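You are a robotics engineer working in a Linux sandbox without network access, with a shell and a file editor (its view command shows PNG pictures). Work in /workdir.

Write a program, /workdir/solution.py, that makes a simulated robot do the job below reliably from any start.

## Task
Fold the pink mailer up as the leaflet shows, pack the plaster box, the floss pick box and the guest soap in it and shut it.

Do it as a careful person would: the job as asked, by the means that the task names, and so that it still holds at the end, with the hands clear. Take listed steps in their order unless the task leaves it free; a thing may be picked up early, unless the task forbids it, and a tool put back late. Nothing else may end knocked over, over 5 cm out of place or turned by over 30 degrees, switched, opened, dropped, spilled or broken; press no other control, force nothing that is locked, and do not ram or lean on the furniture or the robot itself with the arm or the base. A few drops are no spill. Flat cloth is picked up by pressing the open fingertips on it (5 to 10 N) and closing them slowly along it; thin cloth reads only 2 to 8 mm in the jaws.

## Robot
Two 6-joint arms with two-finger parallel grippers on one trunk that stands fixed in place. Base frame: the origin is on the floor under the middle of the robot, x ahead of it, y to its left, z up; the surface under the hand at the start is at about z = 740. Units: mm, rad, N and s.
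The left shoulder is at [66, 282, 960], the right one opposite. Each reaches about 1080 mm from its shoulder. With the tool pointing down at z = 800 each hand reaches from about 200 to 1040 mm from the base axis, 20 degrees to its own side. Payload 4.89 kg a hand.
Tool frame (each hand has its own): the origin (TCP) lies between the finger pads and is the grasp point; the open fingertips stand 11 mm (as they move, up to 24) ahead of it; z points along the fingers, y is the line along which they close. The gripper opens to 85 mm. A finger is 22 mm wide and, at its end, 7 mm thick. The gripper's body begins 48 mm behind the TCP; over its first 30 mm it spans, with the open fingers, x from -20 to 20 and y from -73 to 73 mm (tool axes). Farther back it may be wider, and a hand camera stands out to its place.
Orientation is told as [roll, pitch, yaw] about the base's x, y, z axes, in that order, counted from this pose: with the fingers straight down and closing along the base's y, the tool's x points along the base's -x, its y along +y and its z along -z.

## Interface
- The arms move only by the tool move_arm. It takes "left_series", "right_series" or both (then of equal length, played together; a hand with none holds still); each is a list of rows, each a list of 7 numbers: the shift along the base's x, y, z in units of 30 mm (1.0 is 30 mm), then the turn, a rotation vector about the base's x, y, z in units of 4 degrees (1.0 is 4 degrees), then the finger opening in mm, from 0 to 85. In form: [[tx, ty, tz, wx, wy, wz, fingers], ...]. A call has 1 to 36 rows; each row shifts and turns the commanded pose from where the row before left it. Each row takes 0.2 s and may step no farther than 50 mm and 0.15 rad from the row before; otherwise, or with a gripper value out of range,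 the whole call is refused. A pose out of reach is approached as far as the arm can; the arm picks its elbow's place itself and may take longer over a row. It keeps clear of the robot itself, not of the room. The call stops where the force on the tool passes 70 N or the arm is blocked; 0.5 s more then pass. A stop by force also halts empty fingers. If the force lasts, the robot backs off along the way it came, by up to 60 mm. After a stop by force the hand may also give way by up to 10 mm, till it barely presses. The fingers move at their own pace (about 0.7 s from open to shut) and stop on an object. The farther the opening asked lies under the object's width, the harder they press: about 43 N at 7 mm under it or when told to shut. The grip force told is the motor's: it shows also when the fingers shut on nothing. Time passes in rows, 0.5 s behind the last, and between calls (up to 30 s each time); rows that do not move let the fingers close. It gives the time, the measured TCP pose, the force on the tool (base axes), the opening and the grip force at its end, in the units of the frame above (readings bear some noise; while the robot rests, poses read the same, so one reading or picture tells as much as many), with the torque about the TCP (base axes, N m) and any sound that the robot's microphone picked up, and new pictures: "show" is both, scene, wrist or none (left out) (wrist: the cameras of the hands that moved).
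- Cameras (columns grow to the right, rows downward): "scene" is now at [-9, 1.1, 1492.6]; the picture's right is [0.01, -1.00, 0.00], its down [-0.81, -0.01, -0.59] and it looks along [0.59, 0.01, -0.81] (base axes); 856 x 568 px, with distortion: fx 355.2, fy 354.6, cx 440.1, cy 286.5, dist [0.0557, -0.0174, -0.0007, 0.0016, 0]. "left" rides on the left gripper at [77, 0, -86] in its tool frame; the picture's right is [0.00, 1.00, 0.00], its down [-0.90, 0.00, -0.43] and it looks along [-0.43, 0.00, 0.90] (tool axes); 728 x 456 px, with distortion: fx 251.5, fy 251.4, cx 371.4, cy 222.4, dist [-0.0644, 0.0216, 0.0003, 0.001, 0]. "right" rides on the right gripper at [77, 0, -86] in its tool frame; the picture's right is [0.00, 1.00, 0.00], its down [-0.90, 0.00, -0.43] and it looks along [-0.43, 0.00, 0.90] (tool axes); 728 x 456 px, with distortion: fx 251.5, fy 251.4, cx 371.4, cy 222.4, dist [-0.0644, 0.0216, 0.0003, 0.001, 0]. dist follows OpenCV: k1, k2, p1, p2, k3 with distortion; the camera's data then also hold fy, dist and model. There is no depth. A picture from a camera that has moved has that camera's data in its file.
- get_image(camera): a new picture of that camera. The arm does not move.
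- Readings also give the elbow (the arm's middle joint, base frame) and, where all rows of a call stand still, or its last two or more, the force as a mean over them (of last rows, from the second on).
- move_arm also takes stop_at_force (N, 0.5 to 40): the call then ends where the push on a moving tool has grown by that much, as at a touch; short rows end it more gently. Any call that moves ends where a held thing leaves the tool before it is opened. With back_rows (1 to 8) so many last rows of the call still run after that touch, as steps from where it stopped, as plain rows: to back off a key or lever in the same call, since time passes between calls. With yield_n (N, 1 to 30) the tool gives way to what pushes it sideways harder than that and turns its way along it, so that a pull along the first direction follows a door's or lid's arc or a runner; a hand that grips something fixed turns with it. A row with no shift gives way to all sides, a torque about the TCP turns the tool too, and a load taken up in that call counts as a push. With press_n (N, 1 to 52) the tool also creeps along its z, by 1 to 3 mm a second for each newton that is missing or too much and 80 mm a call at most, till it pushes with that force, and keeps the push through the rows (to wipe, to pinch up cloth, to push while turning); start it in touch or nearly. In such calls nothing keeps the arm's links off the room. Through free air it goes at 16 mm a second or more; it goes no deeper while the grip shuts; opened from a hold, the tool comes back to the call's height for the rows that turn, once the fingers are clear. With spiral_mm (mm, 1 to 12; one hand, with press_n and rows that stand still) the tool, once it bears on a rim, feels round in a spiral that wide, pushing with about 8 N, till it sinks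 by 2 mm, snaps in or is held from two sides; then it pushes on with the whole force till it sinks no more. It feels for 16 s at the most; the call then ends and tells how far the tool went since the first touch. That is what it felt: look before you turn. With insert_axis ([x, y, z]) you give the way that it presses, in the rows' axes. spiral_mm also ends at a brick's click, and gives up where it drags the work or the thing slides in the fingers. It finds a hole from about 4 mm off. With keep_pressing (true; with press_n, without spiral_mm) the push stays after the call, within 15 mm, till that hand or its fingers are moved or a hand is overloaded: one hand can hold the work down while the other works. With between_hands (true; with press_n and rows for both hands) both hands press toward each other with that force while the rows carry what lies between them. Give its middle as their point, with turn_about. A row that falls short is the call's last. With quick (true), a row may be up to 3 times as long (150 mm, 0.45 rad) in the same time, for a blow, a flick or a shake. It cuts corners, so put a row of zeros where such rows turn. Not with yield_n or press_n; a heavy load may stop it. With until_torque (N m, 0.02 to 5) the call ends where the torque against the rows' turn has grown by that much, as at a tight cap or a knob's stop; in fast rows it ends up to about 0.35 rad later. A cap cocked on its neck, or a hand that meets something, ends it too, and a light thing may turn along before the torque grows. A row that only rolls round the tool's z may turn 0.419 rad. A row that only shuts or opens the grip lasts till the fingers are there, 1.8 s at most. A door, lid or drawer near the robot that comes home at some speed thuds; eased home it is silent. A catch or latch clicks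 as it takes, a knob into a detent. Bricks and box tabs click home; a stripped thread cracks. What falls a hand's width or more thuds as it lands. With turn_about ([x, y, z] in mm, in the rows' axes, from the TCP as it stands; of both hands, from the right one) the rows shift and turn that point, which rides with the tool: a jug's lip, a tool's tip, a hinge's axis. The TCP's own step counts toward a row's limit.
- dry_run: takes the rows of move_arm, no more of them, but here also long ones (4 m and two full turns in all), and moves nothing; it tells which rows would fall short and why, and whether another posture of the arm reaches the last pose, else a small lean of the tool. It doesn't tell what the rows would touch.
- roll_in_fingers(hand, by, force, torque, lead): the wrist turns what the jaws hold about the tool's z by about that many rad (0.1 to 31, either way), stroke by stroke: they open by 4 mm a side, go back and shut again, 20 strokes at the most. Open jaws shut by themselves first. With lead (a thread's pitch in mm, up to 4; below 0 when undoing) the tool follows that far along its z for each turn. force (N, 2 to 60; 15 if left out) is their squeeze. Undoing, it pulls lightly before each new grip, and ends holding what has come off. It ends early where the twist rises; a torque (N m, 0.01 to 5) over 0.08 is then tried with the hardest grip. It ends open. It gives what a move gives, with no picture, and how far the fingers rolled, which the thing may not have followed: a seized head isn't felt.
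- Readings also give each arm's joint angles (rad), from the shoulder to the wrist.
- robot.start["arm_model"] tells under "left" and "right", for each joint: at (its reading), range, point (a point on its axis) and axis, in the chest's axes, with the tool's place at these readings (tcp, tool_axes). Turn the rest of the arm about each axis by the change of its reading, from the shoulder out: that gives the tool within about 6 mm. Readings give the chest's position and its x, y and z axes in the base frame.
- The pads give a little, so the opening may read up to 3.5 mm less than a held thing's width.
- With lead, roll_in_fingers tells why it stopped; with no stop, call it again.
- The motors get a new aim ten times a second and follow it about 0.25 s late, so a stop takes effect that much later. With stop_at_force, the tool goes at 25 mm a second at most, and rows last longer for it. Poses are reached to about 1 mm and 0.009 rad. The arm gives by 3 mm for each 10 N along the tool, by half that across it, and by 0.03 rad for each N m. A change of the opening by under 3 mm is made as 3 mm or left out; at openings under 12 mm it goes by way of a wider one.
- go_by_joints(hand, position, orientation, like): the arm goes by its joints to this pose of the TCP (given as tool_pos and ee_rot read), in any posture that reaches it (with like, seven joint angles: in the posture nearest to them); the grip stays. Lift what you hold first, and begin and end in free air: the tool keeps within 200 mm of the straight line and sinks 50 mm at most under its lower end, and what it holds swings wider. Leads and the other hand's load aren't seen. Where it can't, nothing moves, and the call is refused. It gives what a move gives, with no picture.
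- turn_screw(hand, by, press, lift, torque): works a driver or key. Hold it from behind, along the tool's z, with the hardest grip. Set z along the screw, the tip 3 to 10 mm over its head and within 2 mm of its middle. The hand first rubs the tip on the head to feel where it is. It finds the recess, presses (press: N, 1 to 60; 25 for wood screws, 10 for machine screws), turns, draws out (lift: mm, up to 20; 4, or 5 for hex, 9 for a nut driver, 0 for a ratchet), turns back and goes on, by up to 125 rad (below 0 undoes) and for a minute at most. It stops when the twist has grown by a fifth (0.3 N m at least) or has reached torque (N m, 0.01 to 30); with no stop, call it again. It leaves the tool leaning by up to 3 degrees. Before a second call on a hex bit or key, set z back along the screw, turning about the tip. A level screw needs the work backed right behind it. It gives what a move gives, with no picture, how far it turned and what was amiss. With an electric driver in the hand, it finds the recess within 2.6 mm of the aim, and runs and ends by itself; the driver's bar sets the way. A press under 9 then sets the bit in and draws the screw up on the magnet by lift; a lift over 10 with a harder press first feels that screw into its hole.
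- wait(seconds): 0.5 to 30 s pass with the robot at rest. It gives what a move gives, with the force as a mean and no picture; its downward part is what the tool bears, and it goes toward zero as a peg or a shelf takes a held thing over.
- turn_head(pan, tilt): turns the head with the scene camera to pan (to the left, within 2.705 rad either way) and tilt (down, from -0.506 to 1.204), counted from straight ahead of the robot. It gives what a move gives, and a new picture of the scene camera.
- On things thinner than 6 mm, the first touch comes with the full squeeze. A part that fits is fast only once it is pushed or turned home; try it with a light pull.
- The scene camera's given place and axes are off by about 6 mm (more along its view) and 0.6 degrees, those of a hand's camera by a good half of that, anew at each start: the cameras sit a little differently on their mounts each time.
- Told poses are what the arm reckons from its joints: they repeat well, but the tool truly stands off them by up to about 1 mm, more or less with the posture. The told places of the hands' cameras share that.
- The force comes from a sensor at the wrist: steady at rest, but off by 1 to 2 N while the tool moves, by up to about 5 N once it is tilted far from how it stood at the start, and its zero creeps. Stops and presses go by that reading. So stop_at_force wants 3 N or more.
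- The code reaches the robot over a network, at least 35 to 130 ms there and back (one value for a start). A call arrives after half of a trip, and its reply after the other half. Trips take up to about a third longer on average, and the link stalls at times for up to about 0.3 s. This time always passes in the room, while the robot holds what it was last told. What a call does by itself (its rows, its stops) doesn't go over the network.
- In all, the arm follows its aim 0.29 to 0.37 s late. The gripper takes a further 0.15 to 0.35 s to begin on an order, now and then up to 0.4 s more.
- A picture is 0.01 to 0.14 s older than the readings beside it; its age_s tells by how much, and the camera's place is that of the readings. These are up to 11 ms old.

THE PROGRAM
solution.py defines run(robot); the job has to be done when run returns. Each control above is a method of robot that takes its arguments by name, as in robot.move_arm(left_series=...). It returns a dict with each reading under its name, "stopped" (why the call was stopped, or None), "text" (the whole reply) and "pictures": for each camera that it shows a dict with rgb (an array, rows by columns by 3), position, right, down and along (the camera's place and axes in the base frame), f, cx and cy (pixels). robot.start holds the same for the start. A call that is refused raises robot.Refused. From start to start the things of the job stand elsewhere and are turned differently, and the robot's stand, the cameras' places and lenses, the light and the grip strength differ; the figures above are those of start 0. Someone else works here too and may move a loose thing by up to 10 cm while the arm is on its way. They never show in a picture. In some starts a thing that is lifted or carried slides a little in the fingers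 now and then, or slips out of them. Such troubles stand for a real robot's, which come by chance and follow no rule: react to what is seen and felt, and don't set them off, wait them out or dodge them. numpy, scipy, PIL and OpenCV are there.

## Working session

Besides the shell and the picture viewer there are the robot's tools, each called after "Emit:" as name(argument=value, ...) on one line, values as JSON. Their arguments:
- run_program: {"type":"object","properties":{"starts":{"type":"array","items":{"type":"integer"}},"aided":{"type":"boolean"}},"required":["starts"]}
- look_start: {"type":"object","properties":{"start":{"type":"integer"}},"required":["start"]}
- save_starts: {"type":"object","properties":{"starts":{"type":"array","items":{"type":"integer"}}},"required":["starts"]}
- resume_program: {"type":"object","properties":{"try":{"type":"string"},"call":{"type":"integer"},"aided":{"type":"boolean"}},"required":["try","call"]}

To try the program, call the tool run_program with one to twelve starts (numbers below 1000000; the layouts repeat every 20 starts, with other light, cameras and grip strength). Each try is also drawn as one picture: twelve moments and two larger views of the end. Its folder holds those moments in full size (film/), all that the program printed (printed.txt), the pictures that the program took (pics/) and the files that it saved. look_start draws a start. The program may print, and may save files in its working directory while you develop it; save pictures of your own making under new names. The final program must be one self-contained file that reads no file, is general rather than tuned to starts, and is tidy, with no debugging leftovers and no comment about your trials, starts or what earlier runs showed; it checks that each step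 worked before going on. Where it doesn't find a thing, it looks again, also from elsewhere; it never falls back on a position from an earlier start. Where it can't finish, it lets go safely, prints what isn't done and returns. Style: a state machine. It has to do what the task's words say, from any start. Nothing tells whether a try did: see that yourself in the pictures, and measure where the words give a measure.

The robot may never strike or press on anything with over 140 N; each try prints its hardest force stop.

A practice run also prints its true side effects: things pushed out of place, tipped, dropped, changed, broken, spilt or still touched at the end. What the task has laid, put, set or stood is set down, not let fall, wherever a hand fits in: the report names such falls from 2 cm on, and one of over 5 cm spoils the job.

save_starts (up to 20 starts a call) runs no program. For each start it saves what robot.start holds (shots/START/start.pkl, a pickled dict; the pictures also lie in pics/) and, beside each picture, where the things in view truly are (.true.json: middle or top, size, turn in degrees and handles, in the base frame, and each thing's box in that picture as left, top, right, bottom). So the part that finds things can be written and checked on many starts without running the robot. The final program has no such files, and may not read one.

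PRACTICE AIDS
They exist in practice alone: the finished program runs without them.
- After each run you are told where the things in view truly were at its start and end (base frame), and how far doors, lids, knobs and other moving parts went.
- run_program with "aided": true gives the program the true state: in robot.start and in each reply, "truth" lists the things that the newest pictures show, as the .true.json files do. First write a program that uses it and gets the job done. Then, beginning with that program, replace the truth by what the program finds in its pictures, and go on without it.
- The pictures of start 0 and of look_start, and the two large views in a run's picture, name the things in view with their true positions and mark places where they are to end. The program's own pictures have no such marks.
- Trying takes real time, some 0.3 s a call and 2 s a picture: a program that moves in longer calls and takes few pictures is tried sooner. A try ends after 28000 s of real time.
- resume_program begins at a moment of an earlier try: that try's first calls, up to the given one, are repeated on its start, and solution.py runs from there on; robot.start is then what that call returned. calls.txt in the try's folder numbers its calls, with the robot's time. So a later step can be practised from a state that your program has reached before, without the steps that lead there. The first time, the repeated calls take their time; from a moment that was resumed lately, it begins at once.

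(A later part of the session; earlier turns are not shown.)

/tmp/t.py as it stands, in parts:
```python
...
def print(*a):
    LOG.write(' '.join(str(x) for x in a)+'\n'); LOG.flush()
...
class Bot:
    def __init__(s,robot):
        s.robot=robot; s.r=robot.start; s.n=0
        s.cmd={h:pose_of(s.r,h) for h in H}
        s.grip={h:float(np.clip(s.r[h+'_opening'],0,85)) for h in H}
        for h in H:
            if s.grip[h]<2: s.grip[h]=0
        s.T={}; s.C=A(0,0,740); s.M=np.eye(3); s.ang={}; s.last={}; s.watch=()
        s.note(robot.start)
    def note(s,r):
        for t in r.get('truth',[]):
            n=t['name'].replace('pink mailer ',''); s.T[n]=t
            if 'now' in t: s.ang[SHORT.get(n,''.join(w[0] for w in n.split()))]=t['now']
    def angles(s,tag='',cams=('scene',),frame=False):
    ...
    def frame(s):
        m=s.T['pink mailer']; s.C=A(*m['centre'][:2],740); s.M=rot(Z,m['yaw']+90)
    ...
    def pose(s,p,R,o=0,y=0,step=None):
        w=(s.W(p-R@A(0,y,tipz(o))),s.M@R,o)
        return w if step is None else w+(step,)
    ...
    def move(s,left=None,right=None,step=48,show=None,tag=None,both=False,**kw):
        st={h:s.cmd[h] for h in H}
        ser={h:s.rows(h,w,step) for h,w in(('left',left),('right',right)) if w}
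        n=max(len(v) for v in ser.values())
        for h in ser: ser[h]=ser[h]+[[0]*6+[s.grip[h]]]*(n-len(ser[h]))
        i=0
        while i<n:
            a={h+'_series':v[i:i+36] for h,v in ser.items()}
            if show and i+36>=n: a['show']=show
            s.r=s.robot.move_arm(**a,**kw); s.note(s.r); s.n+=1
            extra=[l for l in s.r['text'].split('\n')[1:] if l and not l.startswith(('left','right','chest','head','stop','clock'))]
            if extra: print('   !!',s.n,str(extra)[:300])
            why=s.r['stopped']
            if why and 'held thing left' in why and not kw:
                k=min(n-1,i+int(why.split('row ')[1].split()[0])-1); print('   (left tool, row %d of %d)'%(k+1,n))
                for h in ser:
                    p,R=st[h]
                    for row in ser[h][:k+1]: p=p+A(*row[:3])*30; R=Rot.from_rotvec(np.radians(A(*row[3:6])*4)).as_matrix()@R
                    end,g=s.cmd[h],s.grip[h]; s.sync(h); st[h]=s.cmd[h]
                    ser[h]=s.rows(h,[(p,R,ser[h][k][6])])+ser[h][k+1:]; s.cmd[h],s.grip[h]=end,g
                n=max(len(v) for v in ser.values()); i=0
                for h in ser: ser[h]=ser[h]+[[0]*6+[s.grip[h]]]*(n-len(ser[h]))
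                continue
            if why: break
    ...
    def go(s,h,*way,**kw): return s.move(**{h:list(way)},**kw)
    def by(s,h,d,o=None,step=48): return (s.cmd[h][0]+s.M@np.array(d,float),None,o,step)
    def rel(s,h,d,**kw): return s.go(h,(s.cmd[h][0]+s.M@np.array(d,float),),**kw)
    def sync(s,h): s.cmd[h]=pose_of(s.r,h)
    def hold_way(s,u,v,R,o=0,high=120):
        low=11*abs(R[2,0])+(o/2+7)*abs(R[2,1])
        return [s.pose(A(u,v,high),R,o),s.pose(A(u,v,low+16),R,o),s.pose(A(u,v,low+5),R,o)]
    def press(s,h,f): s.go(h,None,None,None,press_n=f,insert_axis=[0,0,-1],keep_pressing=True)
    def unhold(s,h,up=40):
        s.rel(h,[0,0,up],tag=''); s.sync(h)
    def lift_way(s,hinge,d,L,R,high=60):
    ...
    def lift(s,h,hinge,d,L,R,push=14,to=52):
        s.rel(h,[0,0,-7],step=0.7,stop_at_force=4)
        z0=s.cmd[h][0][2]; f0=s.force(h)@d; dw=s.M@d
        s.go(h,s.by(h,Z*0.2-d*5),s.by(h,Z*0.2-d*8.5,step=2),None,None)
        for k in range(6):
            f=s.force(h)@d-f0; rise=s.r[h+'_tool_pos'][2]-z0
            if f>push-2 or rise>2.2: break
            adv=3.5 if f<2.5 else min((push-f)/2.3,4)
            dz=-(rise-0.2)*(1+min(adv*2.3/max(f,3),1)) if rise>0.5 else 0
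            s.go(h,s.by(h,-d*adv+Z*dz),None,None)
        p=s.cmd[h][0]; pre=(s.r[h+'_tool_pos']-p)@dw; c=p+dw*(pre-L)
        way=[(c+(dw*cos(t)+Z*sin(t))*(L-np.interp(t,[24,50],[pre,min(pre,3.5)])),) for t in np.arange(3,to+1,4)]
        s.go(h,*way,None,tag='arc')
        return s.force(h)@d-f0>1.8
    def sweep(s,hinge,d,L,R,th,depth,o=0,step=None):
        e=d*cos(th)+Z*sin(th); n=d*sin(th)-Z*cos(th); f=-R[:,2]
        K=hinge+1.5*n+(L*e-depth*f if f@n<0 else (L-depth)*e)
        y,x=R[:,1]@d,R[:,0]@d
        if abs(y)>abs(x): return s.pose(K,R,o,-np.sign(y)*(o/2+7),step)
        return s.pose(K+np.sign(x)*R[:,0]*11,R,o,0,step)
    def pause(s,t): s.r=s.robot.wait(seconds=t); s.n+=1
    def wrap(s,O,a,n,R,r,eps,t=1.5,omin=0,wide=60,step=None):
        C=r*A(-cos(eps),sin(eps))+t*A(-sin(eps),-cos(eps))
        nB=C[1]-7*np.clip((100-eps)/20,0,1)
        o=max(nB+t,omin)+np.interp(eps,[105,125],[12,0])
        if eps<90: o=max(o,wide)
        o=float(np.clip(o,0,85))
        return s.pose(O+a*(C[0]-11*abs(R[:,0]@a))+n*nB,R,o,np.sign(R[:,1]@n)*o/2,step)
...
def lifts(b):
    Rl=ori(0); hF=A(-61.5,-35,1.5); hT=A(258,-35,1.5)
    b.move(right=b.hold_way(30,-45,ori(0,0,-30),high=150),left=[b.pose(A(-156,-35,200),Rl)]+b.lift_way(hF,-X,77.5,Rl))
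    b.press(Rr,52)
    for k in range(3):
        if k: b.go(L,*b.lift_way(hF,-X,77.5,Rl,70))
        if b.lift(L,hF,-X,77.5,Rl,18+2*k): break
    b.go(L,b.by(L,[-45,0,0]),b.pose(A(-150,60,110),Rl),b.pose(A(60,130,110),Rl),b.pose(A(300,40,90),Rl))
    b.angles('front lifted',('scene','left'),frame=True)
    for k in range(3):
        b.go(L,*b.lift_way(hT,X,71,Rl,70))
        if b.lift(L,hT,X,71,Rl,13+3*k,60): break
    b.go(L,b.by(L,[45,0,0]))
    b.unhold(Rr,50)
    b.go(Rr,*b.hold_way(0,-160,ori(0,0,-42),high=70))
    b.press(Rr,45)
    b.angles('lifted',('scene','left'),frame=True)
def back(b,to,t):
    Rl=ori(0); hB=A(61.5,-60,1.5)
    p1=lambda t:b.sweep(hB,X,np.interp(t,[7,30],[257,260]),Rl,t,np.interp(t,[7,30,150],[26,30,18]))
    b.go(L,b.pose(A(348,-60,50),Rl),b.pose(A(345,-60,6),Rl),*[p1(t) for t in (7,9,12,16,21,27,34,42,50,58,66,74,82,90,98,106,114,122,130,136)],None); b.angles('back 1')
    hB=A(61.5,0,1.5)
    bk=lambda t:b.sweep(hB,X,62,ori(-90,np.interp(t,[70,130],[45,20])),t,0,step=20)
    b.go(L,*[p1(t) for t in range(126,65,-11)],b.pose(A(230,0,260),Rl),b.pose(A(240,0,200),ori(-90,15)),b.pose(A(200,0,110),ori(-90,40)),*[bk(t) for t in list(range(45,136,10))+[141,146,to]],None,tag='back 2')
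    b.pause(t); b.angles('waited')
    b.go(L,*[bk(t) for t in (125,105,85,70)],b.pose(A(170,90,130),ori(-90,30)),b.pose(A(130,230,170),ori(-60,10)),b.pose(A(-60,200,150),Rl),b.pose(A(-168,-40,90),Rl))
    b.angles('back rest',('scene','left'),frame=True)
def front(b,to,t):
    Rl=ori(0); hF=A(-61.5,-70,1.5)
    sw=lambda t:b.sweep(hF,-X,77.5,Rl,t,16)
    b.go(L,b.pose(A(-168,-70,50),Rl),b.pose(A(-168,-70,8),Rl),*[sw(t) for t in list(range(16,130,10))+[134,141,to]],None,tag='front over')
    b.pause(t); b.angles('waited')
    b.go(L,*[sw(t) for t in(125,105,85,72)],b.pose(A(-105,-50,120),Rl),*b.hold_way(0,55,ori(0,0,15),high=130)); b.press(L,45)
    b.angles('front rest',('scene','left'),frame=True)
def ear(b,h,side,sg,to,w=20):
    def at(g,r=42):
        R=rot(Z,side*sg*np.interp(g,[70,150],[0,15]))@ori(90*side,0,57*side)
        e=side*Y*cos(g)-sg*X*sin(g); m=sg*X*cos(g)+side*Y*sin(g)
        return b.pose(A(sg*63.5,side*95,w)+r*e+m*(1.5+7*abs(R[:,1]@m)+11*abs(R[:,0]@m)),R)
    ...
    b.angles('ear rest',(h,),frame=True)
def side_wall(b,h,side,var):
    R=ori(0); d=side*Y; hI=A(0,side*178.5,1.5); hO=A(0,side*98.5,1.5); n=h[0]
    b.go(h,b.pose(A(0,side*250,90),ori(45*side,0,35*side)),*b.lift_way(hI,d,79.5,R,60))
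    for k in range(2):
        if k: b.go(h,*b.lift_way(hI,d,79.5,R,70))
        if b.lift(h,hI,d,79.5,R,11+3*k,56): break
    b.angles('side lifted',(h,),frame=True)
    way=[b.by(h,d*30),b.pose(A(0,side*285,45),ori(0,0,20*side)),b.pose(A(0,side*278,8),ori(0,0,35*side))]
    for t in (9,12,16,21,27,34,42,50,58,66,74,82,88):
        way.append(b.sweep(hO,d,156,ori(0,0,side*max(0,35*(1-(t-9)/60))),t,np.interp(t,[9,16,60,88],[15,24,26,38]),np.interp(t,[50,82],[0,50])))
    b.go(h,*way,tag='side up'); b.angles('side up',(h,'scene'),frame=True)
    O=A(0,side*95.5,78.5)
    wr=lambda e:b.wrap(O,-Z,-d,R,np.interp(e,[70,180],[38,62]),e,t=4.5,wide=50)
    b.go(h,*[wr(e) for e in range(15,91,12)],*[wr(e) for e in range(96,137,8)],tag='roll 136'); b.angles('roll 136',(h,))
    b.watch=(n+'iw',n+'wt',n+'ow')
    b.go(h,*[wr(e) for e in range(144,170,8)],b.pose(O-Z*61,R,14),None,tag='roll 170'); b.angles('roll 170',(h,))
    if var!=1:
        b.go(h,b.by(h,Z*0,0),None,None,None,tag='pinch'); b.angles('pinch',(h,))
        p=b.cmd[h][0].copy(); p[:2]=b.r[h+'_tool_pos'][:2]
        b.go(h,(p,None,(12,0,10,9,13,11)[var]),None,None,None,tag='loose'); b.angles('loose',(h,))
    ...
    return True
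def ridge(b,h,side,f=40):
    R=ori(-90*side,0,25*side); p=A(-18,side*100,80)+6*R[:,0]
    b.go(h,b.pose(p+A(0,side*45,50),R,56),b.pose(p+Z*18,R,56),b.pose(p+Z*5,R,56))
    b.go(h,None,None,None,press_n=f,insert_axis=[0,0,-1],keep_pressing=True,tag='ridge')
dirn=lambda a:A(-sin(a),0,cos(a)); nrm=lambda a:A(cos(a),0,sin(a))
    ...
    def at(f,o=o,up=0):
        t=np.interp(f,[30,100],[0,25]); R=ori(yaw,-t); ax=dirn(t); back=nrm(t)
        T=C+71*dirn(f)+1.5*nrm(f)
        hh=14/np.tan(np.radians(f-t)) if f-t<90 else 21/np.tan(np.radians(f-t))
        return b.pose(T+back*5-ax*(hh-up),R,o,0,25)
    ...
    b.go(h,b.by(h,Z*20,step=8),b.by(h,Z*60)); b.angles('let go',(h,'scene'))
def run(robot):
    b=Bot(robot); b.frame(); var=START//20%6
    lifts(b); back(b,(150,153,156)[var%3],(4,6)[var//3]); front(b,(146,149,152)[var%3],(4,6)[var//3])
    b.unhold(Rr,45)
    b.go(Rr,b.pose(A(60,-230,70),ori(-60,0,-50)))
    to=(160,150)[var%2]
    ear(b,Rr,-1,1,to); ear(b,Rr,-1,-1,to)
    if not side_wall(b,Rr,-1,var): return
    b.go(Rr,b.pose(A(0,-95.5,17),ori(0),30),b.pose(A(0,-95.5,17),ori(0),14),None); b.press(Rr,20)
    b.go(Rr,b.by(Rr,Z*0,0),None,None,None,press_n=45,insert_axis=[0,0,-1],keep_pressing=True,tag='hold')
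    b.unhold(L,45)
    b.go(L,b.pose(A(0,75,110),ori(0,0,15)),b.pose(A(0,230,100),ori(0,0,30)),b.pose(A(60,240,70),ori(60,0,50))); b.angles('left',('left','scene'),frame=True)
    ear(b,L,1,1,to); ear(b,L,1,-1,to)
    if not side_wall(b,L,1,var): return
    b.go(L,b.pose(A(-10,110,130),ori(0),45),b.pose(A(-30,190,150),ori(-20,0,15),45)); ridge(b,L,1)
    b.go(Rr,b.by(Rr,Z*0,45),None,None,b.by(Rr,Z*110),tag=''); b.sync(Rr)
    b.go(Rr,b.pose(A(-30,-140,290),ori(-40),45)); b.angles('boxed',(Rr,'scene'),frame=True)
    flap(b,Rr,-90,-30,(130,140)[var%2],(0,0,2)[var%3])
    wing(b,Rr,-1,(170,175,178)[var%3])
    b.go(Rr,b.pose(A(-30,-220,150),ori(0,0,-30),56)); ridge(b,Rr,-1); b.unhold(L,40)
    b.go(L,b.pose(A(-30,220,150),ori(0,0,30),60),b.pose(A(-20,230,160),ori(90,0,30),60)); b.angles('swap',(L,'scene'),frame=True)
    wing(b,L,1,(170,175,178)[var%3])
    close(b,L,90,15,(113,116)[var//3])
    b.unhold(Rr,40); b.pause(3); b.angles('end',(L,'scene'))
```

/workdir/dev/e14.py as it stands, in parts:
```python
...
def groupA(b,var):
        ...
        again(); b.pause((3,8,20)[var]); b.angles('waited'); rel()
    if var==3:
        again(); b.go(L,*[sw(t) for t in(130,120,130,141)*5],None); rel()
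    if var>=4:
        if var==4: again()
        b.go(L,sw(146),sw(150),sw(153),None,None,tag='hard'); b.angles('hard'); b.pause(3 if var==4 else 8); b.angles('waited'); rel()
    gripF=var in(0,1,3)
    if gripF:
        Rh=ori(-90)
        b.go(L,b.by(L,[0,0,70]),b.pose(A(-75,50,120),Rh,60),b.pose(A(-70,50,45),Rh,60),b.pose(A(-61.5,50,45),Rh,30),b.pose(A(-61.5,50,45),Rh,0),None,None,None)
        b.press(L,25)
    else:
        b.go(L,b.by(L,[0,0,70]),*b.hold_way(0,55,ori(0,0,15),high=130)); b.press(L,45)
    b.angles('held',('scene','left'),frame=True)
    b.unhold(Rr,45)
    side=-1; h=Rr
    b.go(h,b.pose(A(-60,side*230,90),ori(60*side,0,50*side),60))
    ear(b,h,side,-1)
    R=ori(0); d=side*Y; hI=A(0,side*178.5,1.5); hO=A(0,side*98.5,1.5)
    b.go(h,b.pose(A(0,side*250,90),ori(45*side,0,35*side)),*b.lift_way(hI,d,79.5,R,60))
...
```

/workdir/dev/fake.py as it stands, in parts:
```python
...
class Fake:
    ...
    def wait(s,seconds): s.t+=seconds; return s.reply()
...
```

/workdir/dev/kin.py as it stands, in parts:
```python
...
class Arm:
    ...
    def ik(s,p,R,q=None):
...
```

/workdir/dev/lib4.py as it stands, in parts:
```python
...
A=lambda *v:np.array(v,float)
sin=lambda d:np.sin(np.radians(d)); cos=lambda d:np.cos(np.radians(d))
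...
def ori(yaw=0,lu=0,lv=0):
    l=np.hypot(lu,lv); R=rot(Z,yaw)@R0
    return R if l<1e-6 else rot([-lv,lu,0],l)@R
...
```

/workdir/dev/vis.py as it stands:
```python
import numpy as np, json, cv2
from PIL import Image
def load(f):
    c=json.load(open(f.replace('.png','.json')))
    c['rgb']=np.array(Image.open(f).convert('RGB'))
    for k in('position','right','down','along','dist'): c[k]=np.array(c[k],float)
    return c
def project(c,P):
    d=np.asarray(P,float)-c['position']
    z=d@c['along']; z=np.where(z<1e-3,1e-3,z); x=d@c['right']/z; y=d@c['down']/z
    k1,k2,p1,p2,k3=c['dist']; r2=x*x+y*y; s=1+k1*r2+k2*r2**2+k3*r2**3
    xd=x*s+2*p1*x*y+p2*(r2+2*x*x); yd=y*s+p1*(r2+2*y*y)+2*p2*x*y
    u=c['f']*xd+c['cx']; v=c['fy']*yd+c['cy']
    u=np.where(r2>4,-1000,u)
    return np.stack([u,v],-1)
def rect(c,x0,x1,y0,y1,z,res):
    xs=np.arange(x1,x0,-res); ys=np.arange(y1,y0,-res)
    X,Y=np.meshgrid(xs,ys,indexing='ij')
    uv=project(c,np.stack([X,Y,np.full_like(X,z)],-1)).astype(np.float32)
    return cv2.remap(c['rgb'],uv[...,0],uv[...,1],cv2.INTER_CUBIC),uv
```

View /workdir/runs/015_start280/film.png

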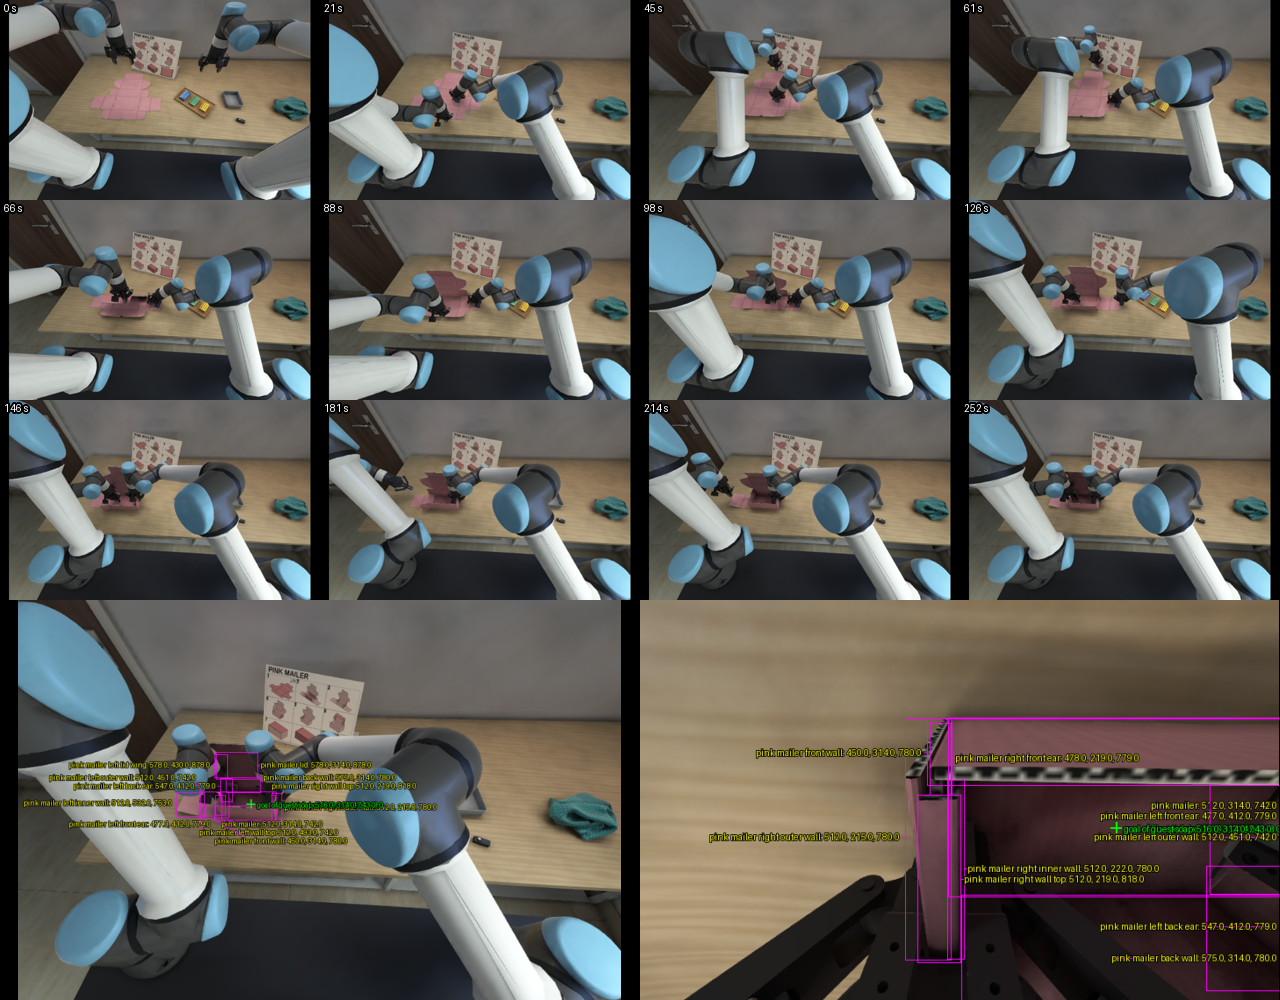

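```bash
cd /workdir
python3 -c "
from PIL import Image
print(Image.open('/tmp/mosaic.png').size)"; cat > /tmp/mos.py <<'E'
import sys,glob,json; sys.path.insert(0,'/workdir/dev')
from vis import *
for f in sorted(glob.glob('/workdir/runs/002_start0/pics/*left.png'))[:14]:
    c=load(f); print(f[-12:],c['position'],c['along'].round(2))
E
python3 /tmp/mos.py
```

```text
(1350, 1275)
000_left.png [ 469.1  305.7 1155.6] [ 0.43 -0.   -0.9 ]
001_left.png [ 674.9  299.5 1028.1] [ 0.99  0.   -0.17]
002_left.png [ 675.1  169.3 1027.2] [ 0.99  0.01 -0.17]
003_left.png [ 675.4   40.7 1027.5] [ 0.99  0.   -0.17]
005_left.png [675.1 299.5 947.3] [ 0.99  0.   -0.17]
006_left.png [675.2 169.  947.1] [ 0.99  0.   -0.17]
007_left.png [674.8  39.  947.3] [ 0.99  0.   -0.17]
009_left.png [675.2 298.7 872.7] [ 0.99  0.   -0.17]
010_left.png [674.8 169.  872.4] [ 0.99  0.01 -0.17]
011_left.png [674.7  39.3 872.7] [ 0.99  0.   -0.17]
014_left.png [416.1 309.8 921.4] [ 0.01  0.   -1.  ]
015_left.png [415.7 150.3 921.3] [ 0.01 -0.   -1.  ]
017_left.png [416.2 470.6 921.7] [ 0.01 -0.   -1.  ]
018_left.png [585.7 309.5 921.6] [ 0.01  0.   -1.  ]
```

View /tmp/mosaic.png

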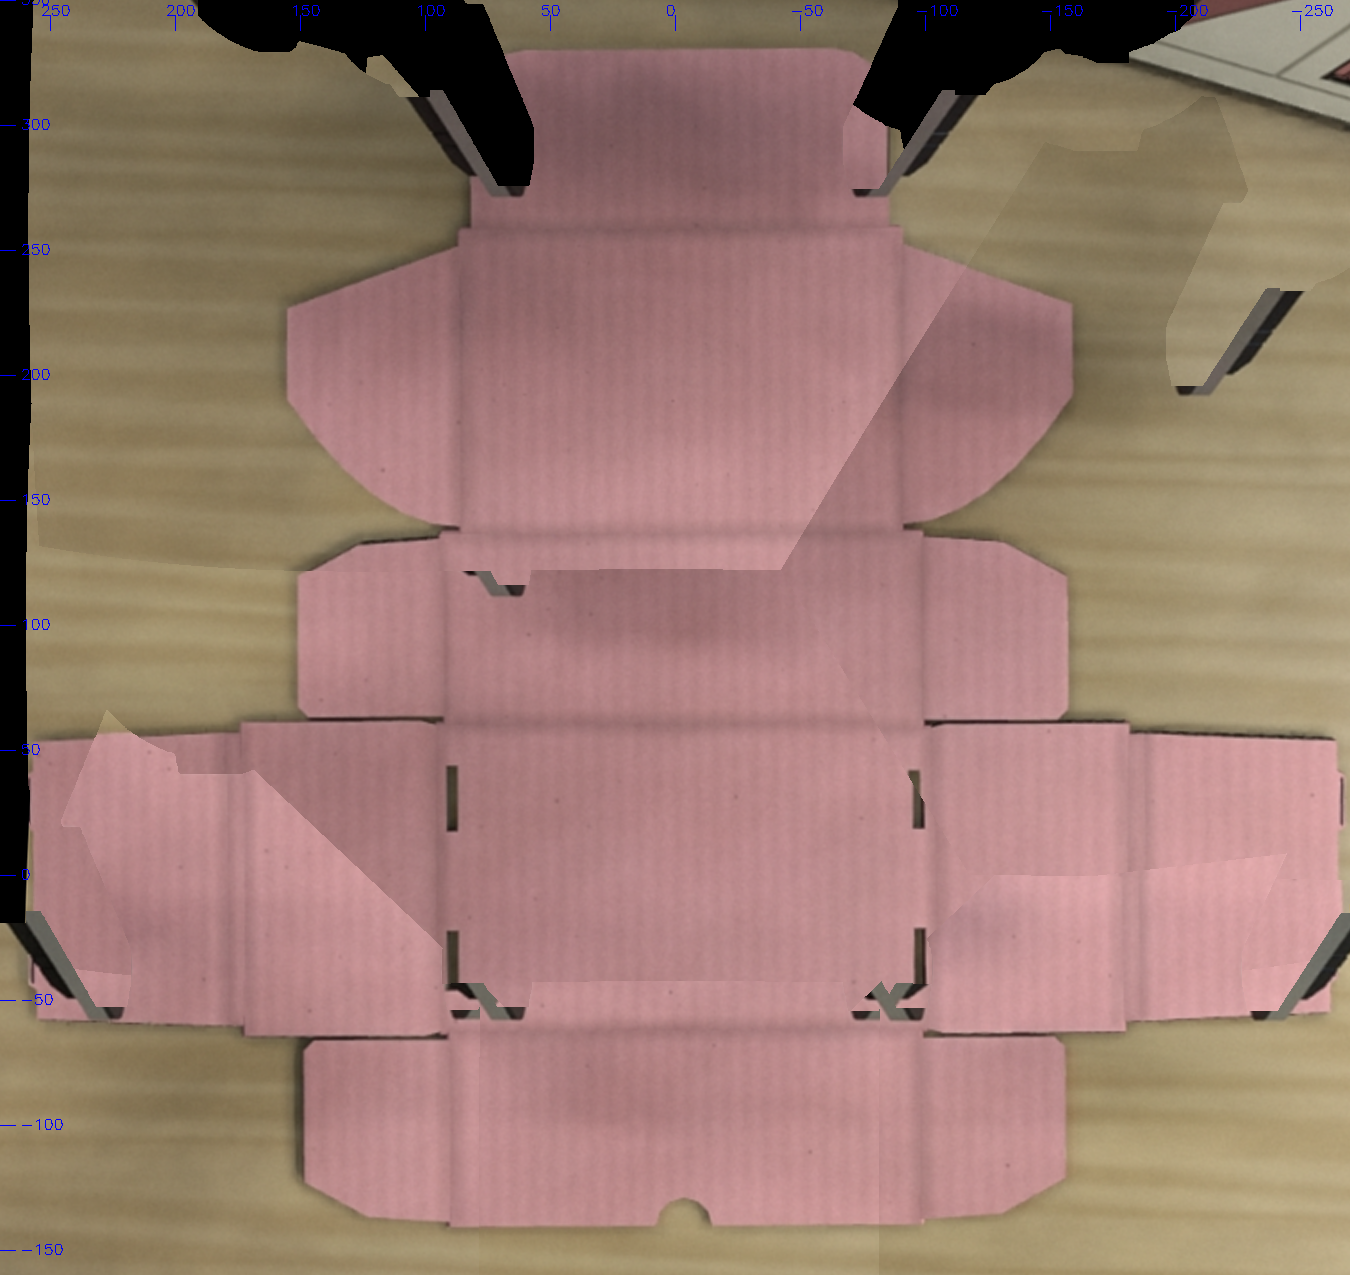

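```bash
cd /workdir && cat > dev/model.py <<'E'
import numpy as np
from scipy.spatial.transform import Rotation as Rot
def mirror(p): return p+[(u,-v) for u,v in p[::-1]]
PANELS={'floor':(None,None,None,mirror([(-61.5,98.5),(61.5,98.5)])),
 'F':('floor',(-61.5,0),(0,1),mirror([(-128,0),(-131,8),(-139,11),(-139,95),(-61.5,95)])),
 'B':('floor',(61.5,0),(0,-1),mirror([(61.5,95),(138.5,95)])),
 'lid':('B',(138.5,0),(0,-1),mirror([(138.5,87),(258,87)])),
 'flap':('lid',(258,0),(0,-1),mirror([(258,83),(309,83),(319,80.5),(326.5,73),(329,63)]))}
for n,s in (('l',1),('r',-1)):
    f=lambda p:[(u,s*v) for u,v in p]
    ear=[(63.5,95),(63.5,147.5),(67.5,151.5),(120,151.5),(134,127),(136.5,95)]
    PANELS[n+'be']=('B',(0,s*95),(s,0),f(ear)); PANELS[n+'fe']=('F',(0,s*95),(s,0),f([(-u,v) for u,v in ear]))
    PANELS[n+'lw']=('lid',(0,s*87),(s,0),f([(140,87),(145,110),(158,127),(175,144),(190,156),(227,156),(251,87)]))
    PANELS[n+'ow']=('floor',(0,s*98.5),(s,0),f([(-61.5,98.5),(-61.5,175.5),(61.5,175.5),(61.5,98.5)]))
    PANELS[n+'wt']=(n+'ow',(0,s*175.5),(s,0),f([(-58,175.5),(-58,181.5),(58,181.5),(58,175.5)]))
    PANELS[n+'iw']=(n+'wt',(0,s*181.5),(s,0),f([(-58,181.5),(-54,258),(54,258),(58,181.5)]))
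def frames(ang):
    T={'floor':(np.eye(3),np.zeros(3))}
    for k,(par,h,ax,_) in PANELS.items():
        if par is None: continue
        R,t=T[par]; h=np.array([*h,1.5]); Q=Rot.from_rotvec(np.array([*ax,0])*np.radians(ang.get(k,0))).as_matrix()
        T[k]=(R@Q,t+R@(h-Q@h))
    return T
E
cat > dev/clear.py <<'E'
import numpy as np,cv2
from model import *
def tipz(o): return 11+np.sqrt(57.5**2-(37-(85-o)/2)**2)-44
def box(x,y,z,st=5):
    g=np.stack(np.meshgrid(*[np.linspace(a,b,int((b-a)/st)+2) for a,b in(x,y,z)],indexing='ij'),-1).reshape(-1,3); return g
def cloud(o):
    t=tipz(o); P={}
    k=[]
    for s in np.arange(28,100,5):
        y=np.interp(s,[0,38,51,87,100],[7+o/2,14+o/2,32+o*.35,61+o*.14,50]); x=11 if s<38 else 19.5
        k+=[(a,b*y*c,t-s) for a in(-x,0,x) for b in(-1,1) for c in (1,.85)]
    P['link']=np.array(k)
    a=np.radians(np.arange(0,360,15))
    P['body']=np.array([(r*np.cos(q),r*np.sin(q),z) for z in np.arange(-48,-280,-6) for q in a for r in[20 if z>-60 else 37.5 if z>-140 else 42]])
    P['cam']=box((40,105),(-25,25),(-125,-70),7)
    return P
def clear(p,R,o,ang):
    T=frames(ang); out=[]
    for nm,P in cloud(o).items():
        W=p+P@R.T; out.append((W[:,2].min(),nm,'table'))
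        for k,(Rk,tk) in T.items():
            q=(W-tk)@Rk; near=np.abs(q[:,2]-1.5)<25
            if not near.any(): continue
            poly=np.array(PANELS[k][3],np.float32); q=q[near]
            e=np.roll(poly,-1,0)-poly; d=q[:,None,:2]-poly
            tt=np.clip((d*e).sum(2)/np.maximum((e*e).sum(1),1e-9),0,1); dist=np.linalg.norm(d-tt[...,None]*e,axis=2).min(1)
            y=q[:,None,1]; cr=((poly[:,1]>y)!=(poly[:,1]+e[:,1]>y))&(q[:,None,0]<poly[:,0]+(y-poly[:,1])*e[:,0]/np.where(e[:,1]==0,1e-9,e[:,1]))
            dist[cr.sum(1)%2==1]=0
            out.append((np.hypot(dist,q[:,2]-1.5).min()-1.5,nm,k))
    out.sort(); return [(round(float(d)),a,b) for d,a,b in out[:3] if d<14]
E
cat > /tmp/c1.py <<'E'
import sys,os; sys.path.insert(0,'/workdir/dev'); os.chdir('/tmp')
import builtins
exec(open('/workdir/dev/lib4.py').read()); print=builtins.print
from clear import clear
def chk(tag,tip,R,o,ang): print(tag,clear(tip-R[:,2]*tipz(o),R,o,ang))
for B,u in((78,100),(80,82),(85,77),(92,69)):
    for nm,R in(('back55',ori(-90,55)),('back50r20',ori(-90,50,-20)),('b45r35',ori(-90,45,-35))):
        chk('B%d %s'%(B,nm),A(u,-70,55),R,0,dict(B=B,F=90,rbe=80,flap=28))
for u in (0,-12,-20):
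    chk('roll',A(u,-76,42),ori(0),45,dict(B=90,F=90,rbe=90,rfe=90,flap=28,row=90,rwt=15,riw=120))
    chk('lock',A(u,-95,9),ori(0),9,dict(B=90,F=90,rbe=90,rfe=90,flap=28))
E
python3 /tmp/c1.py
```

```text
B78 back55 []
B78 back50r20 []
B78 b45r35 []
B80 back55 []
B80 back50r20 []
B80 b45r35 [(6, 'link', 'rlw'), (14, 'link', 'B'), (14, 'link', 'rbe')]
B85 back55 []
B85 back50r20 []
B85 b45r35 [(12, 'link', 'rlw')]
B92 back55 []
B92 back50r20 []
B92 b45r35 []
roll [(-1, 'body', 'flap'), (5, 'link', 'row'), (7, 'link', 'rwt')]
lock [(-1, 'body', 'flap'), (10, 'body', 'rbe'), (10, 'body', 'rfe')]
roll [(-1, 'body', 'flap'), (5, 'link', 'row'), (7, 'link', 'rwt')]
lock [(4, 'body', 'flap'), (6, 'body', 'rfe'), (13, 'link', 'rfe')]
roll [(5, 'link', 'row'), (6, 'body', 'flap'), (7, 'link', 'rwt')]
lock [(5, 'body', 'rfe'), (11, 'body', 'flap'), (13, 'link', 'rfe')]
```

```bash
cd /workdir && python3 - <<'E'
s=open('dev/lib4.py').read()
s=s.replace("""            if why and 'held thing left' in why and not kw:
                k=min(n-1,i+int(why.split('row ')[1].split()[0])-1); print('   (left tool, row %d of %d)'%(k+1,n))
""","""            hard=why and 'passed its limit' in why
            if hard: print('   HARD',s.n,why[:60])
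            if hard and s.holder and s.holder[0] not in ser:
                s.sync(s.holder[0]); s.press(*s.holder)
            if why and ('held thing left' in why or hard) and not kw and tries<3:
                tries+=1
                k=min(n-1,max(0,i+int(why.split('row ')[1].split()[0])-(3 if hard else 1))); print('   (again from row %d of %d)'%(k+1,n))
""")
s=s.replace("        i=0\n        while i<n:","        i=tries=0\n        while i<n:")
s=s.replace("    def press(s,h,f): s.go(h,None,None,None,press_n=f,insert_axis=[0,0,-1],keep_pressing=True)","    def press(s,h,f,tag=None):\n        s.go(h,None,None,None,press_n=f,insert_axis=[0,0,-1],keep_pressing=True,tag=tag); s.holder=(h,f)")
s=s.replace("        s.rel(h,[0,0,up],tag=''); s.sync(h)","        if s.holder and s.holder[0]==h: s.holder=None\n        s.rel(h,[0,0,up],tag=''); s.sync(h)")
s=s.replace("s.watch=()","s.watch=(); s.holder=None")
s=s.replace("s.go(h,s.by(h,Z*0.2-d*5),s.by(h,Z*0.2-d*8.5,step=2),None,None)","s.go(h,s.by(h,Z*0.7),None,s.by(h,Z*0.7-d*4,step=4),s.by(h,Z*0.5-d*8.5,step=1.5),None,None)")
s=s.replace("if f>push-2 or rise>2.2: break","s.trace.append('%.0f/%.1f'%(f,rise))\n            if f>push-2 or rise>2.2: break")
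s=s.replace("dz=-(rise-0.2)*(1+min(adv*2.3/max(f,3),1)) if rise>0.5 else 0","dz=-(rise-0.5)*(1+min(adv*2.3/max(f,3),1)) if rise>0.9 else 0")
s=s.replace("s.go(h,s.by(h,-d*adv+Z*dz),None,None)","s.go(h,s.by(h,-d*adv+Z*dz,step=2),None,None)")
s=s.replace("        z0=s.cmd[h][0][2]; f0","        s.trace=[]; z0=s.cmd[h][0][2]; f0")
s=s.replace("s.go(h,*way,None,tag='arc')","s.go(h,*way,None,tag='arc '+' '.join(s.trace))")
s=s.replace("    def pause(s,t): s.r=s.robot.wait(seconds=t); s.n+=1","    def pause(s,t):\n        s.r=s.robot.wait(seconds=t); s.n+=1\n        if 'heard' in s.r['text']: print('   !!',s.n,[l for l in s.r['text'].split('\\n') if 'heard' in l])")
s=s.replace("    def note(s,r):\n","    def note(s,r):\n        s.clicks=getattr(s,'clicks',0)+sum(l.count('click') for l in r.get('text','').split('\\n') if l.startswith('heard'))\n")
s=s.replace("s.r=s.robot.wait(seconds=t); s.n+=1\n","s.r=s.robot.wait(seconds=t); s.n+=1; s.note(s.r)\n")
open('dev/lib4.py','w').write(s)

s=open('dev/e15.py').read()
s=s.replace("b.go(L,b.by(L,[-45,0,0]),b.pose(A(-150,60,110)","b.go(L,b.by(L,[-9,0,0],step=3),b.by(L,[-45,0,0]),b.pose(A(-150,60,110)")
s=s.replace("b.go(L,b.by(L,[45,0,0]))","b.go(L,b.by(L,[6,0,0],step=3),b.by(L,[45,0,0]))")
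s=s.replace("    b.press(Rr,45)\n    b.angles('lifted'","    b.press(Rr,38)\n    b.angles('lifted'")
s=s.replace("[141,146,to]","list(np.linspace(141,to,6))").replace("[134,141,to]","[134]+list(np.linspace(141,to,5))")
s=s.replace("*[bk(t) for t in (125,105,85,70)]","*[bk(t) for t in (150,142,125,105,85,70)]")
s=s.replace("""    b.go(L,*[sw(t) for t in(125,105,85,72)],b.pose(A(-105,-50,120),Rl),*b.hold_way(0,55,ori(0,0,15),high=130)); b.press(L,45)
    b.angles('front rest',('scene','left'),frame=True)""","""    Rh=ori(-90)
    b.go(L,*[sw(t) for t in(147,140,125,105,85,72)],b.pose(A(-105,-50,120),Rl),b.pose(A(-70,60,125),Rh,50)); b.angles('front rest',('scene','left'),frame=True)
    b.go(L,b.pose(A(-65,60,45),Rh,50),b.pose(A(-61.5,60,45),Rh,20),b.pose(A(-61.5,60,45),Rh,0),None,None,None); b.press(L,28)
    b.angles('front held',('scene','left'),frame=True)""")
s=s.replace("def side_wall(","""def repush(b,to):
    R=ori(-90,50,-20); at=lambda t:b.sweep(A(61.5,-70,1.5),X,56,R,t,0,step=10)
    b.go(Rr,b.pose(A(100,-215,60),ori(-90,25,-45)),b.pose(A(125,-150,62),R),b.pose(A(105,-70,56),R),at(76),at(to),None,None,tag='repush'); b.angles('repush',(Rr,'scene'))
    b.go(Rr,at(76),b.pose(A(115,-80,58),R),b.pose(A(125,-160,62),R),b.pose(A(80,-225,60),ori(-90,20,-48))); b.angles('repushed',(Rr,'scene'))
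def side_wall(""")
a=s.index("    O=A(0,side*95.5,78.5)"); e=s.index("def ridge")
s=s[:a]+'''    O=A(-18,side*95.5,78.5)
    wr=lambda e:b.wrap(O,-Z,-d,R,np.interp(e,[70,180],[38,62]),e,t=4.5,wide=50)
    b.go(h,*[wr(e) for e in range(15,91,12)],*[wr(e) for e in range(96,137,8)],tag='roll 136'); b.angles('roll 136',(h,'scene'))
    b.watch=(n+'iw',n+'wt',n+'ow'); c0=b.clicks
    b.go(h,*[wr(e) for e in range(144,170,8)],b.pose(O-Z*61,R,14),b.pose(O-Z*61,R,0),None,None,None,tag='pinch'); b.angles('pinch',(h,))
    for k in range(3):
        if k: b.go(h,b.by(h,Z*0,40),None,None,b.pose(O-Z*50,R,40),b.pose(O-Z*61,R,30),b.pose(O-Z*61,R,0),None,None,None,tag='pinch')
        p=b.cmd[h][0].copy(); p[:2]=b.r[h+'_tool_pos'][:2]
        b.go(h,(p,None,(9,9.5,10)[(var+k)%3]),None,None,None,None,tag='loose')
        b.go(h,None,None,None,None,press_n=52,insert_axis=[0,0,-1],keep_pressing=True,tag='palm'); b.angles('palm',(h,))
        for j in range(5):
            if b.clicks>c0: break
            b.pause(1.5)
        b.angles('pressed',(h,'scene'),frame=True)
        if b.clicks>c0: break
    b.watch=()
    return b.clicks>c0
'''+s[e:]
s=s.replace("hO=A(0,side*98.5,1.5)","hO=A(-18,side*98.5,1.5)").replace("b.pose(A(0,side*285,45),ori(0,0,20*side)),b.pose(A(0,side*278,8),ori(0,0,35*side))]","b.pose(A(-9,side*285,45),ori(0,0,20*side)),b.pose(A(-18,side*278,8),ori(0,0,35*side))]").replace("way=[b.by(h,d*30),","way=[b.by(h,d*4,step=2),b.by(h,d*30),")
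a=s.index("def run(robot)"); e=s.index("    b.go(L,b.pose(A(-10,110,130)")
s=s[:a]+'''def run(robot):
    b=Bot(robot); b.frame(); var=START//20%6
    lifts(b); back(b,(158,163,168)[var%3],7); front(b,(152,155,158)[var%3],4)
    b.unhold(Rr,45)
    b.go(Rr,b.pose(A(60,-230,70),ori(-60,0,-50)))
    to=162
    ear(b,Rr,-1,1,to)
    if var!=2: repush(b,(93,96)[var//3])
    ear(b,Rr,-1,-1,to)
    if not side_wall(b,Rr,-1,var): return
    b.go(Rr,b.by(Rr,Z*0,0),None,None,None,press_n=25,insert_axis=[0,0,-1],keep_pressing=True,tag='hold'); b.holder=(Rr,25)
    b.go(L,b.by(L,Z*0,30),None,None,b.by(L,Z*75),tag=''); b.sync(L)
    b.go(L,b.pose(A(-70,150,140),ori(-60,0,10),30),b.pose(A(-20,240,110),ori(0,0,30)),b.pose(A(60,240,70),ori(60,0,50))); b.angles('left',('left','scene'),frame=True)
    ear(b,L,1,1,to); ear(b,L,1,-1,to)
    if not side_wall(b,L,1,var): return
    b.go(L,b.by(L,Z*0,45),None,None,b.by(L,Z*100),tag=''); b.sync(L)
'''+s[e:]
s=s.replace("b.go(L,b.pose(A(-10,110,130),ori(0),45),","b.go(L,b.pose(A(-18,110,130),ori(0),45),")
s=s.replace("    b.go(h,None,None,None,press_n=f,insert_axis=[0,0,-1],keep_pressing=True,tag='ridge')","    b.press(h,f,'ridge')").replace("def ridge(b,h,side,f=40)","def ridge(b,h,side,f=32)")
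s=s.replace("b.go(Rr,b.pose(A(-30,-140,290),ori(-40),45))","b.go(Rr,b.pose(A(-40,-170,200),ori(0),45),b.pose(A(-30,-140,300),ori(-40),45))")
open('dev/e16.py','w').write(s)
E
cat dev/lib4.py dev/e16.py > solution.py
sed 's/return b.clicks>c0/return True/; s/if b.clicks>c0: break/break/' solution.py > /tmp/t.py
python3 dev/fake.py /tmp/t.py 0 | cut -c1-260
```

```text
call 44 ['right joint2', 'right jump', 'right unreachable'] {'right': ([589.0, 235.0, 807.0], [0.54, 1.57, -0.14, 0.74, 0.87, 1.85])}
call 47 ['right fore low', 'right joint1', 'right joint2', 'right jump', 'right unreachable'] {'right': ([593.0, 68.0, 815.0], [0.28, 2.29, -1.6, 0.55, 0.67, 1.78])}
call 50 ['right fore low', 'right joint1', 'right joint2'] {'right': ([471.0, 233.0, 773.0], [0.57, 2.53, -1.65, 1.32, 0.65, 2.1])}
call 52 ['right fore low', 'right joint1', 'right joint2'] {'right': ([487.0, 110.0, 793.0], [0.39, 2.66, -1.97, 1.11, 0.64, 2.07])}
call 54 ['right fore low', 'right joint1', 'right joint2'] {'right': ([506.0, 40.0, 767.0], [0.59, 2.3, -1.74, 0.56, 1.57, 0.59])}
call 55 ['right fore low', 'right joint1', 'right joint2'] {'right': ([506.0, 40.0, 764.0], [0.59, 2.3, -1.74, 0.57, 1.57, 0.59])}
call 56 ['right fore low', 'right joint1', 'right joint2'] {'right': ([506.0, 49.0, 764.0], [0.6, 2.3, -1.72, 0.58, 1.57, 0.6])}
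call 57 ['right fore low', 'right joint1', 'right joint2'] {'right': ([506.0, 82.0, 829.0], [0.64, 2.13, -1.6, 0.53, 1.57, 0.64])}
call 59 ['right fore low', 'right joint1', 'right joint2'] {'right': ([488.0, 174.0, 880.0], [0.76, 1.95, -1.34, 0.61, 1.57, 0.76])}
call 62 ['right fore low', 'right joint1', 'right joint2'] {'right': ([488.0, 233.0, 806.0], [0.82, 2.01, -1.2, 0.81, 1.57, 0.82])}
call 65 ['right fore low', 'right joint1', 'right joint2'] {'right': ([488.0, 216.0, 782.0], [0.8, 2.08, -1.27, 0.81, 1.57, 0.8])}
call 67 ['right fore low', 'right joint1', 'right joint2'] {'right': ([488.0, 216.0, 782.0], [0.8, 2.08, -1.27, 0.81, 1.57, 0.8])}
call 68 ['right fore low', 'right joint1', 'right joint2'] {'right': ([488.0, 216.0, 782.0], [0.8, 2.08, -1.27, 0.81, 1.57, 0.8])}
call 72 ['right fore low', 'right joint1', 'right joint2'] {'right': ([488.0, 216.0, 782.0], [0.8, 2.08, -1.27, 0.81, 1.57, 0.8])}
call 107 ['right fore low', 'right joint1', 'right joint2'] {'right': ([488.0, 216.0, 892.0], [0.8, 1.88, -1.19, 0.69, 1.57, 0.8])}
call 108 ['right joint1', 'right joint2'] {'right': ([476.0, 171.0, 1062.0], [0.77, 1.57, -1.08, 0.49, 1.57, 1.47])}
call 111 ['right joint2'] {'right': ([494.0, 281.0, 955.0], [0.95, 1.81, -1.1, 0.96, 1.89, 2.48])}
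call 114 ['right joint1', 'right joint2'] {'right': ([504.0, 281.0, 923.0], [0.94, 1.88, -1.13, 1.02, 1.92, 2.47])}
call 117 ['right joint1', 'right joint2'] {'right': ([502.0, 281.0, 1027.0], [0.89, 1.55, -0.79, 0.88, 1.72, 2.45])}
call 120 ['right fore low', 'right joint1', 'right joint2'] {'right': ([558.0, 192.0, 868.0], [0.44, 2.52, -1.63, 1.8, 0.53, 2.56])}
call 123 ['right fore low', 'right joint1', 'right joint2'] {'right': ([563.0, 244.0, 870.0], [0.51, 2.44, -1.48, 1.94, 0.59, 2.64])}
call 126 ['right fore low', 'right joint1', 'right joint2'] {'right': ([554.0, 118.0, 898.0], [0.33, 2.55, -1.83, 1.49, 0.45, 2.4])}
call 129 ['right fore low', 'right joint1', 'right joint2'] {'right': ([476.0, 81.0, 907.0], [0.5, 2.19, -1.92, 0.54, 1.12, 0.56])}
call 130 ['right fore low', 'right joint1', 'right joint2'] {'right': ([488.0, 197.0, 841.0], [0.68, 2.21, -1.62, 0.88, 1.23, -0.85])}
call 131 ['right fore low', 'right joint1', 'right joint2'] {'right': ([488.0, 197.0, 841.0], [0.68, 2.21, -1.62, 0.88, 1.23, -0.85])}
call 163 ['right fore low', 'right joint1', 'right joint2'] {'right': ([488.0, 197.0, 881.0], [0.68, 2.13, -1.6, 0.82, 1.23, -0.85])}
calls 166 time 250
```

```bash
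cd /workdir && cat dev/kin.py | head -50; cat > /tmp/c2.py <<'E'
import sys,os,pickle; sys.path.insert(0,'/workdir/dev'); os.chdir('/tmp')
import builtins
exec(open('/workdir/dev/lib4.py').read()); print=builtins.print
from clear import clear
from kin import Arm
st=pickle.load(open('/workdir/shots/0/start.pkl','rb')); arm=Arm(st,'right')
q0=np.array([.5,1.1,.8,1.5,1.0,2.0]); Re=ori(-90,0,-57); res=[]
for yaw in (-90,-120,-150,-175):
  for lu in (15,25,35,45):
    for lv in (-25,-35,-45,-55):
      if np.hypot(lu,lv)>62: continue
      R=ori(yaw,lu,lv); worst=99
      for v,w in((-84,50),):
        for B in (78,85,92):
            u=61.5+w/np.tan(np.radians(B))+1.5+11*abs(R[0,0])+7*abs(R[0,1])
            c=[x for x in clear(A(u,v,w)-R[:,2]*tipz(0),R,0,dict(B=B,F=90,rbe=80,flap=28))]
            if c and c[0][0]<worst: worst=c[0][0]; why=c[0]
        p=A(510+105,311+v,740+w)-R[:,2]*24; q,ok=arm.ik(p,R,q0)
        if worst>3 and ok: res.append((round(np.degrees(Rot.from_matrix(R@Re.T).magnitude())),yaw,lu,lv,worst,q.round(2).tolist()))
for r in sorted(res)[:25]: print(r)
E
python3 /tmp/c2.py
```

```text
import numpy as np, pickle
from scipy.spatial.transform import Rotation as Rot
R0=np.diag([-1.,1,-1])
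class Arm:
    def __init__(s,start,h):
        m=start['arm_model'][h]; s.keep=[0,1,3,4,5,6]
        c=np.array([0,0,960.])
        s.at=np.array(m['at'])[s.keep]; s.rng=np.array(m['range'])[s.keep]
        s.pt=np.array(m['point'])[s.keep]+c; s.ax=np.array(m['axis'])[s.keep]
        s.tcp=np.array(m['tcp'])+c; s.R=np.array(m['tool_axes']).T
    def fk(s,q):
        R=np.eye(3); t=np.zeros(3); P=[];Ax=[]
        for i in range(6):
            p=R@s.pt[i]+t; a=R@s.ax[i]; P.append(p); Ax.append(a)
            Ri=Rot.from_rotvec(a/np.linalg.norm(a)*(q[i]-s.at[i])).as_matrix()
            R=Ri@R; t=Ri@(t-p)+p
        return R@s.tcp+t,R@s.R,np.array(P),np.array(Ax)
    def ik(s,p,R,q=None):
        q=s.at.copy() if q is None else q.copy()
        for it in range(100):
            t,Rq,P,Ax=s.fk(q)
            e=np.r_[(p-t)/300,Rot.from_matrix(R@Rq.T).as_rotvec()]
            if np.linalg.norm(e)<1e-4: return q,True
            J=np.r_[np.cross(Ax,t-P).T/300,Ax.T]
            dq=J.T@np.linalg.solve(J@J.T+1e-4*np.eye(6),e)
            q+=dq*min(1,0.3/np.abs(dq).max())
        return q,False
if __name__=='__main__':
    np.set_printoptions(precision=2,suppress=True)
    st=pickle.load(open('/workdir/shots/0/start.pkl','rb'))
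    L=Arm(st,'left')
    print(L.rng)
    print(L.ik(np.array([349.5,341.1,779.3]),R0))
    print(L.ik(np.array([322,371.5,791.]),R0))
    print(L.ik(np.array([317,371.5,770.]),R0))
    Rl=Rot.from_rotvec([0,-np.radians(20),0]).as_matrix()@R0
    for p in ([506-160,286,754],[506-100,286,800],[506-28,286,777],[506-21,297,854]):
        q,ok=L.ik(np.array(p,float)-Rl[:,2]*24,Rl); print(p,q,ok,L.fk(q)[2][3:].round().tolist())
(67, -120, 45, -35, 5, [0.46, 1.33, 0.42, 1.16, 0.72, 2.28])
(91, -150, 45, -35, 10, [0.46, 1.33, 0.42, 1.16, 0.72, 2.8])
(105, -175, 35, -45, 7, [0.44, 1.12, 0.92, 1.71, 0.61, 3.32])
(107, -175, 35, -35, 7, [0.47, 1.15, 0.77, 1.57, 0.76, 3.37])
(109, -175, 35, -25, 6, [0.51, 1.23, 0.55, 1.39, 0.91, 3.43])
(113, -175, 45, -35, 14, [0.46, 1.33, 0.42, 1.16, 0.72, 3.24])
```

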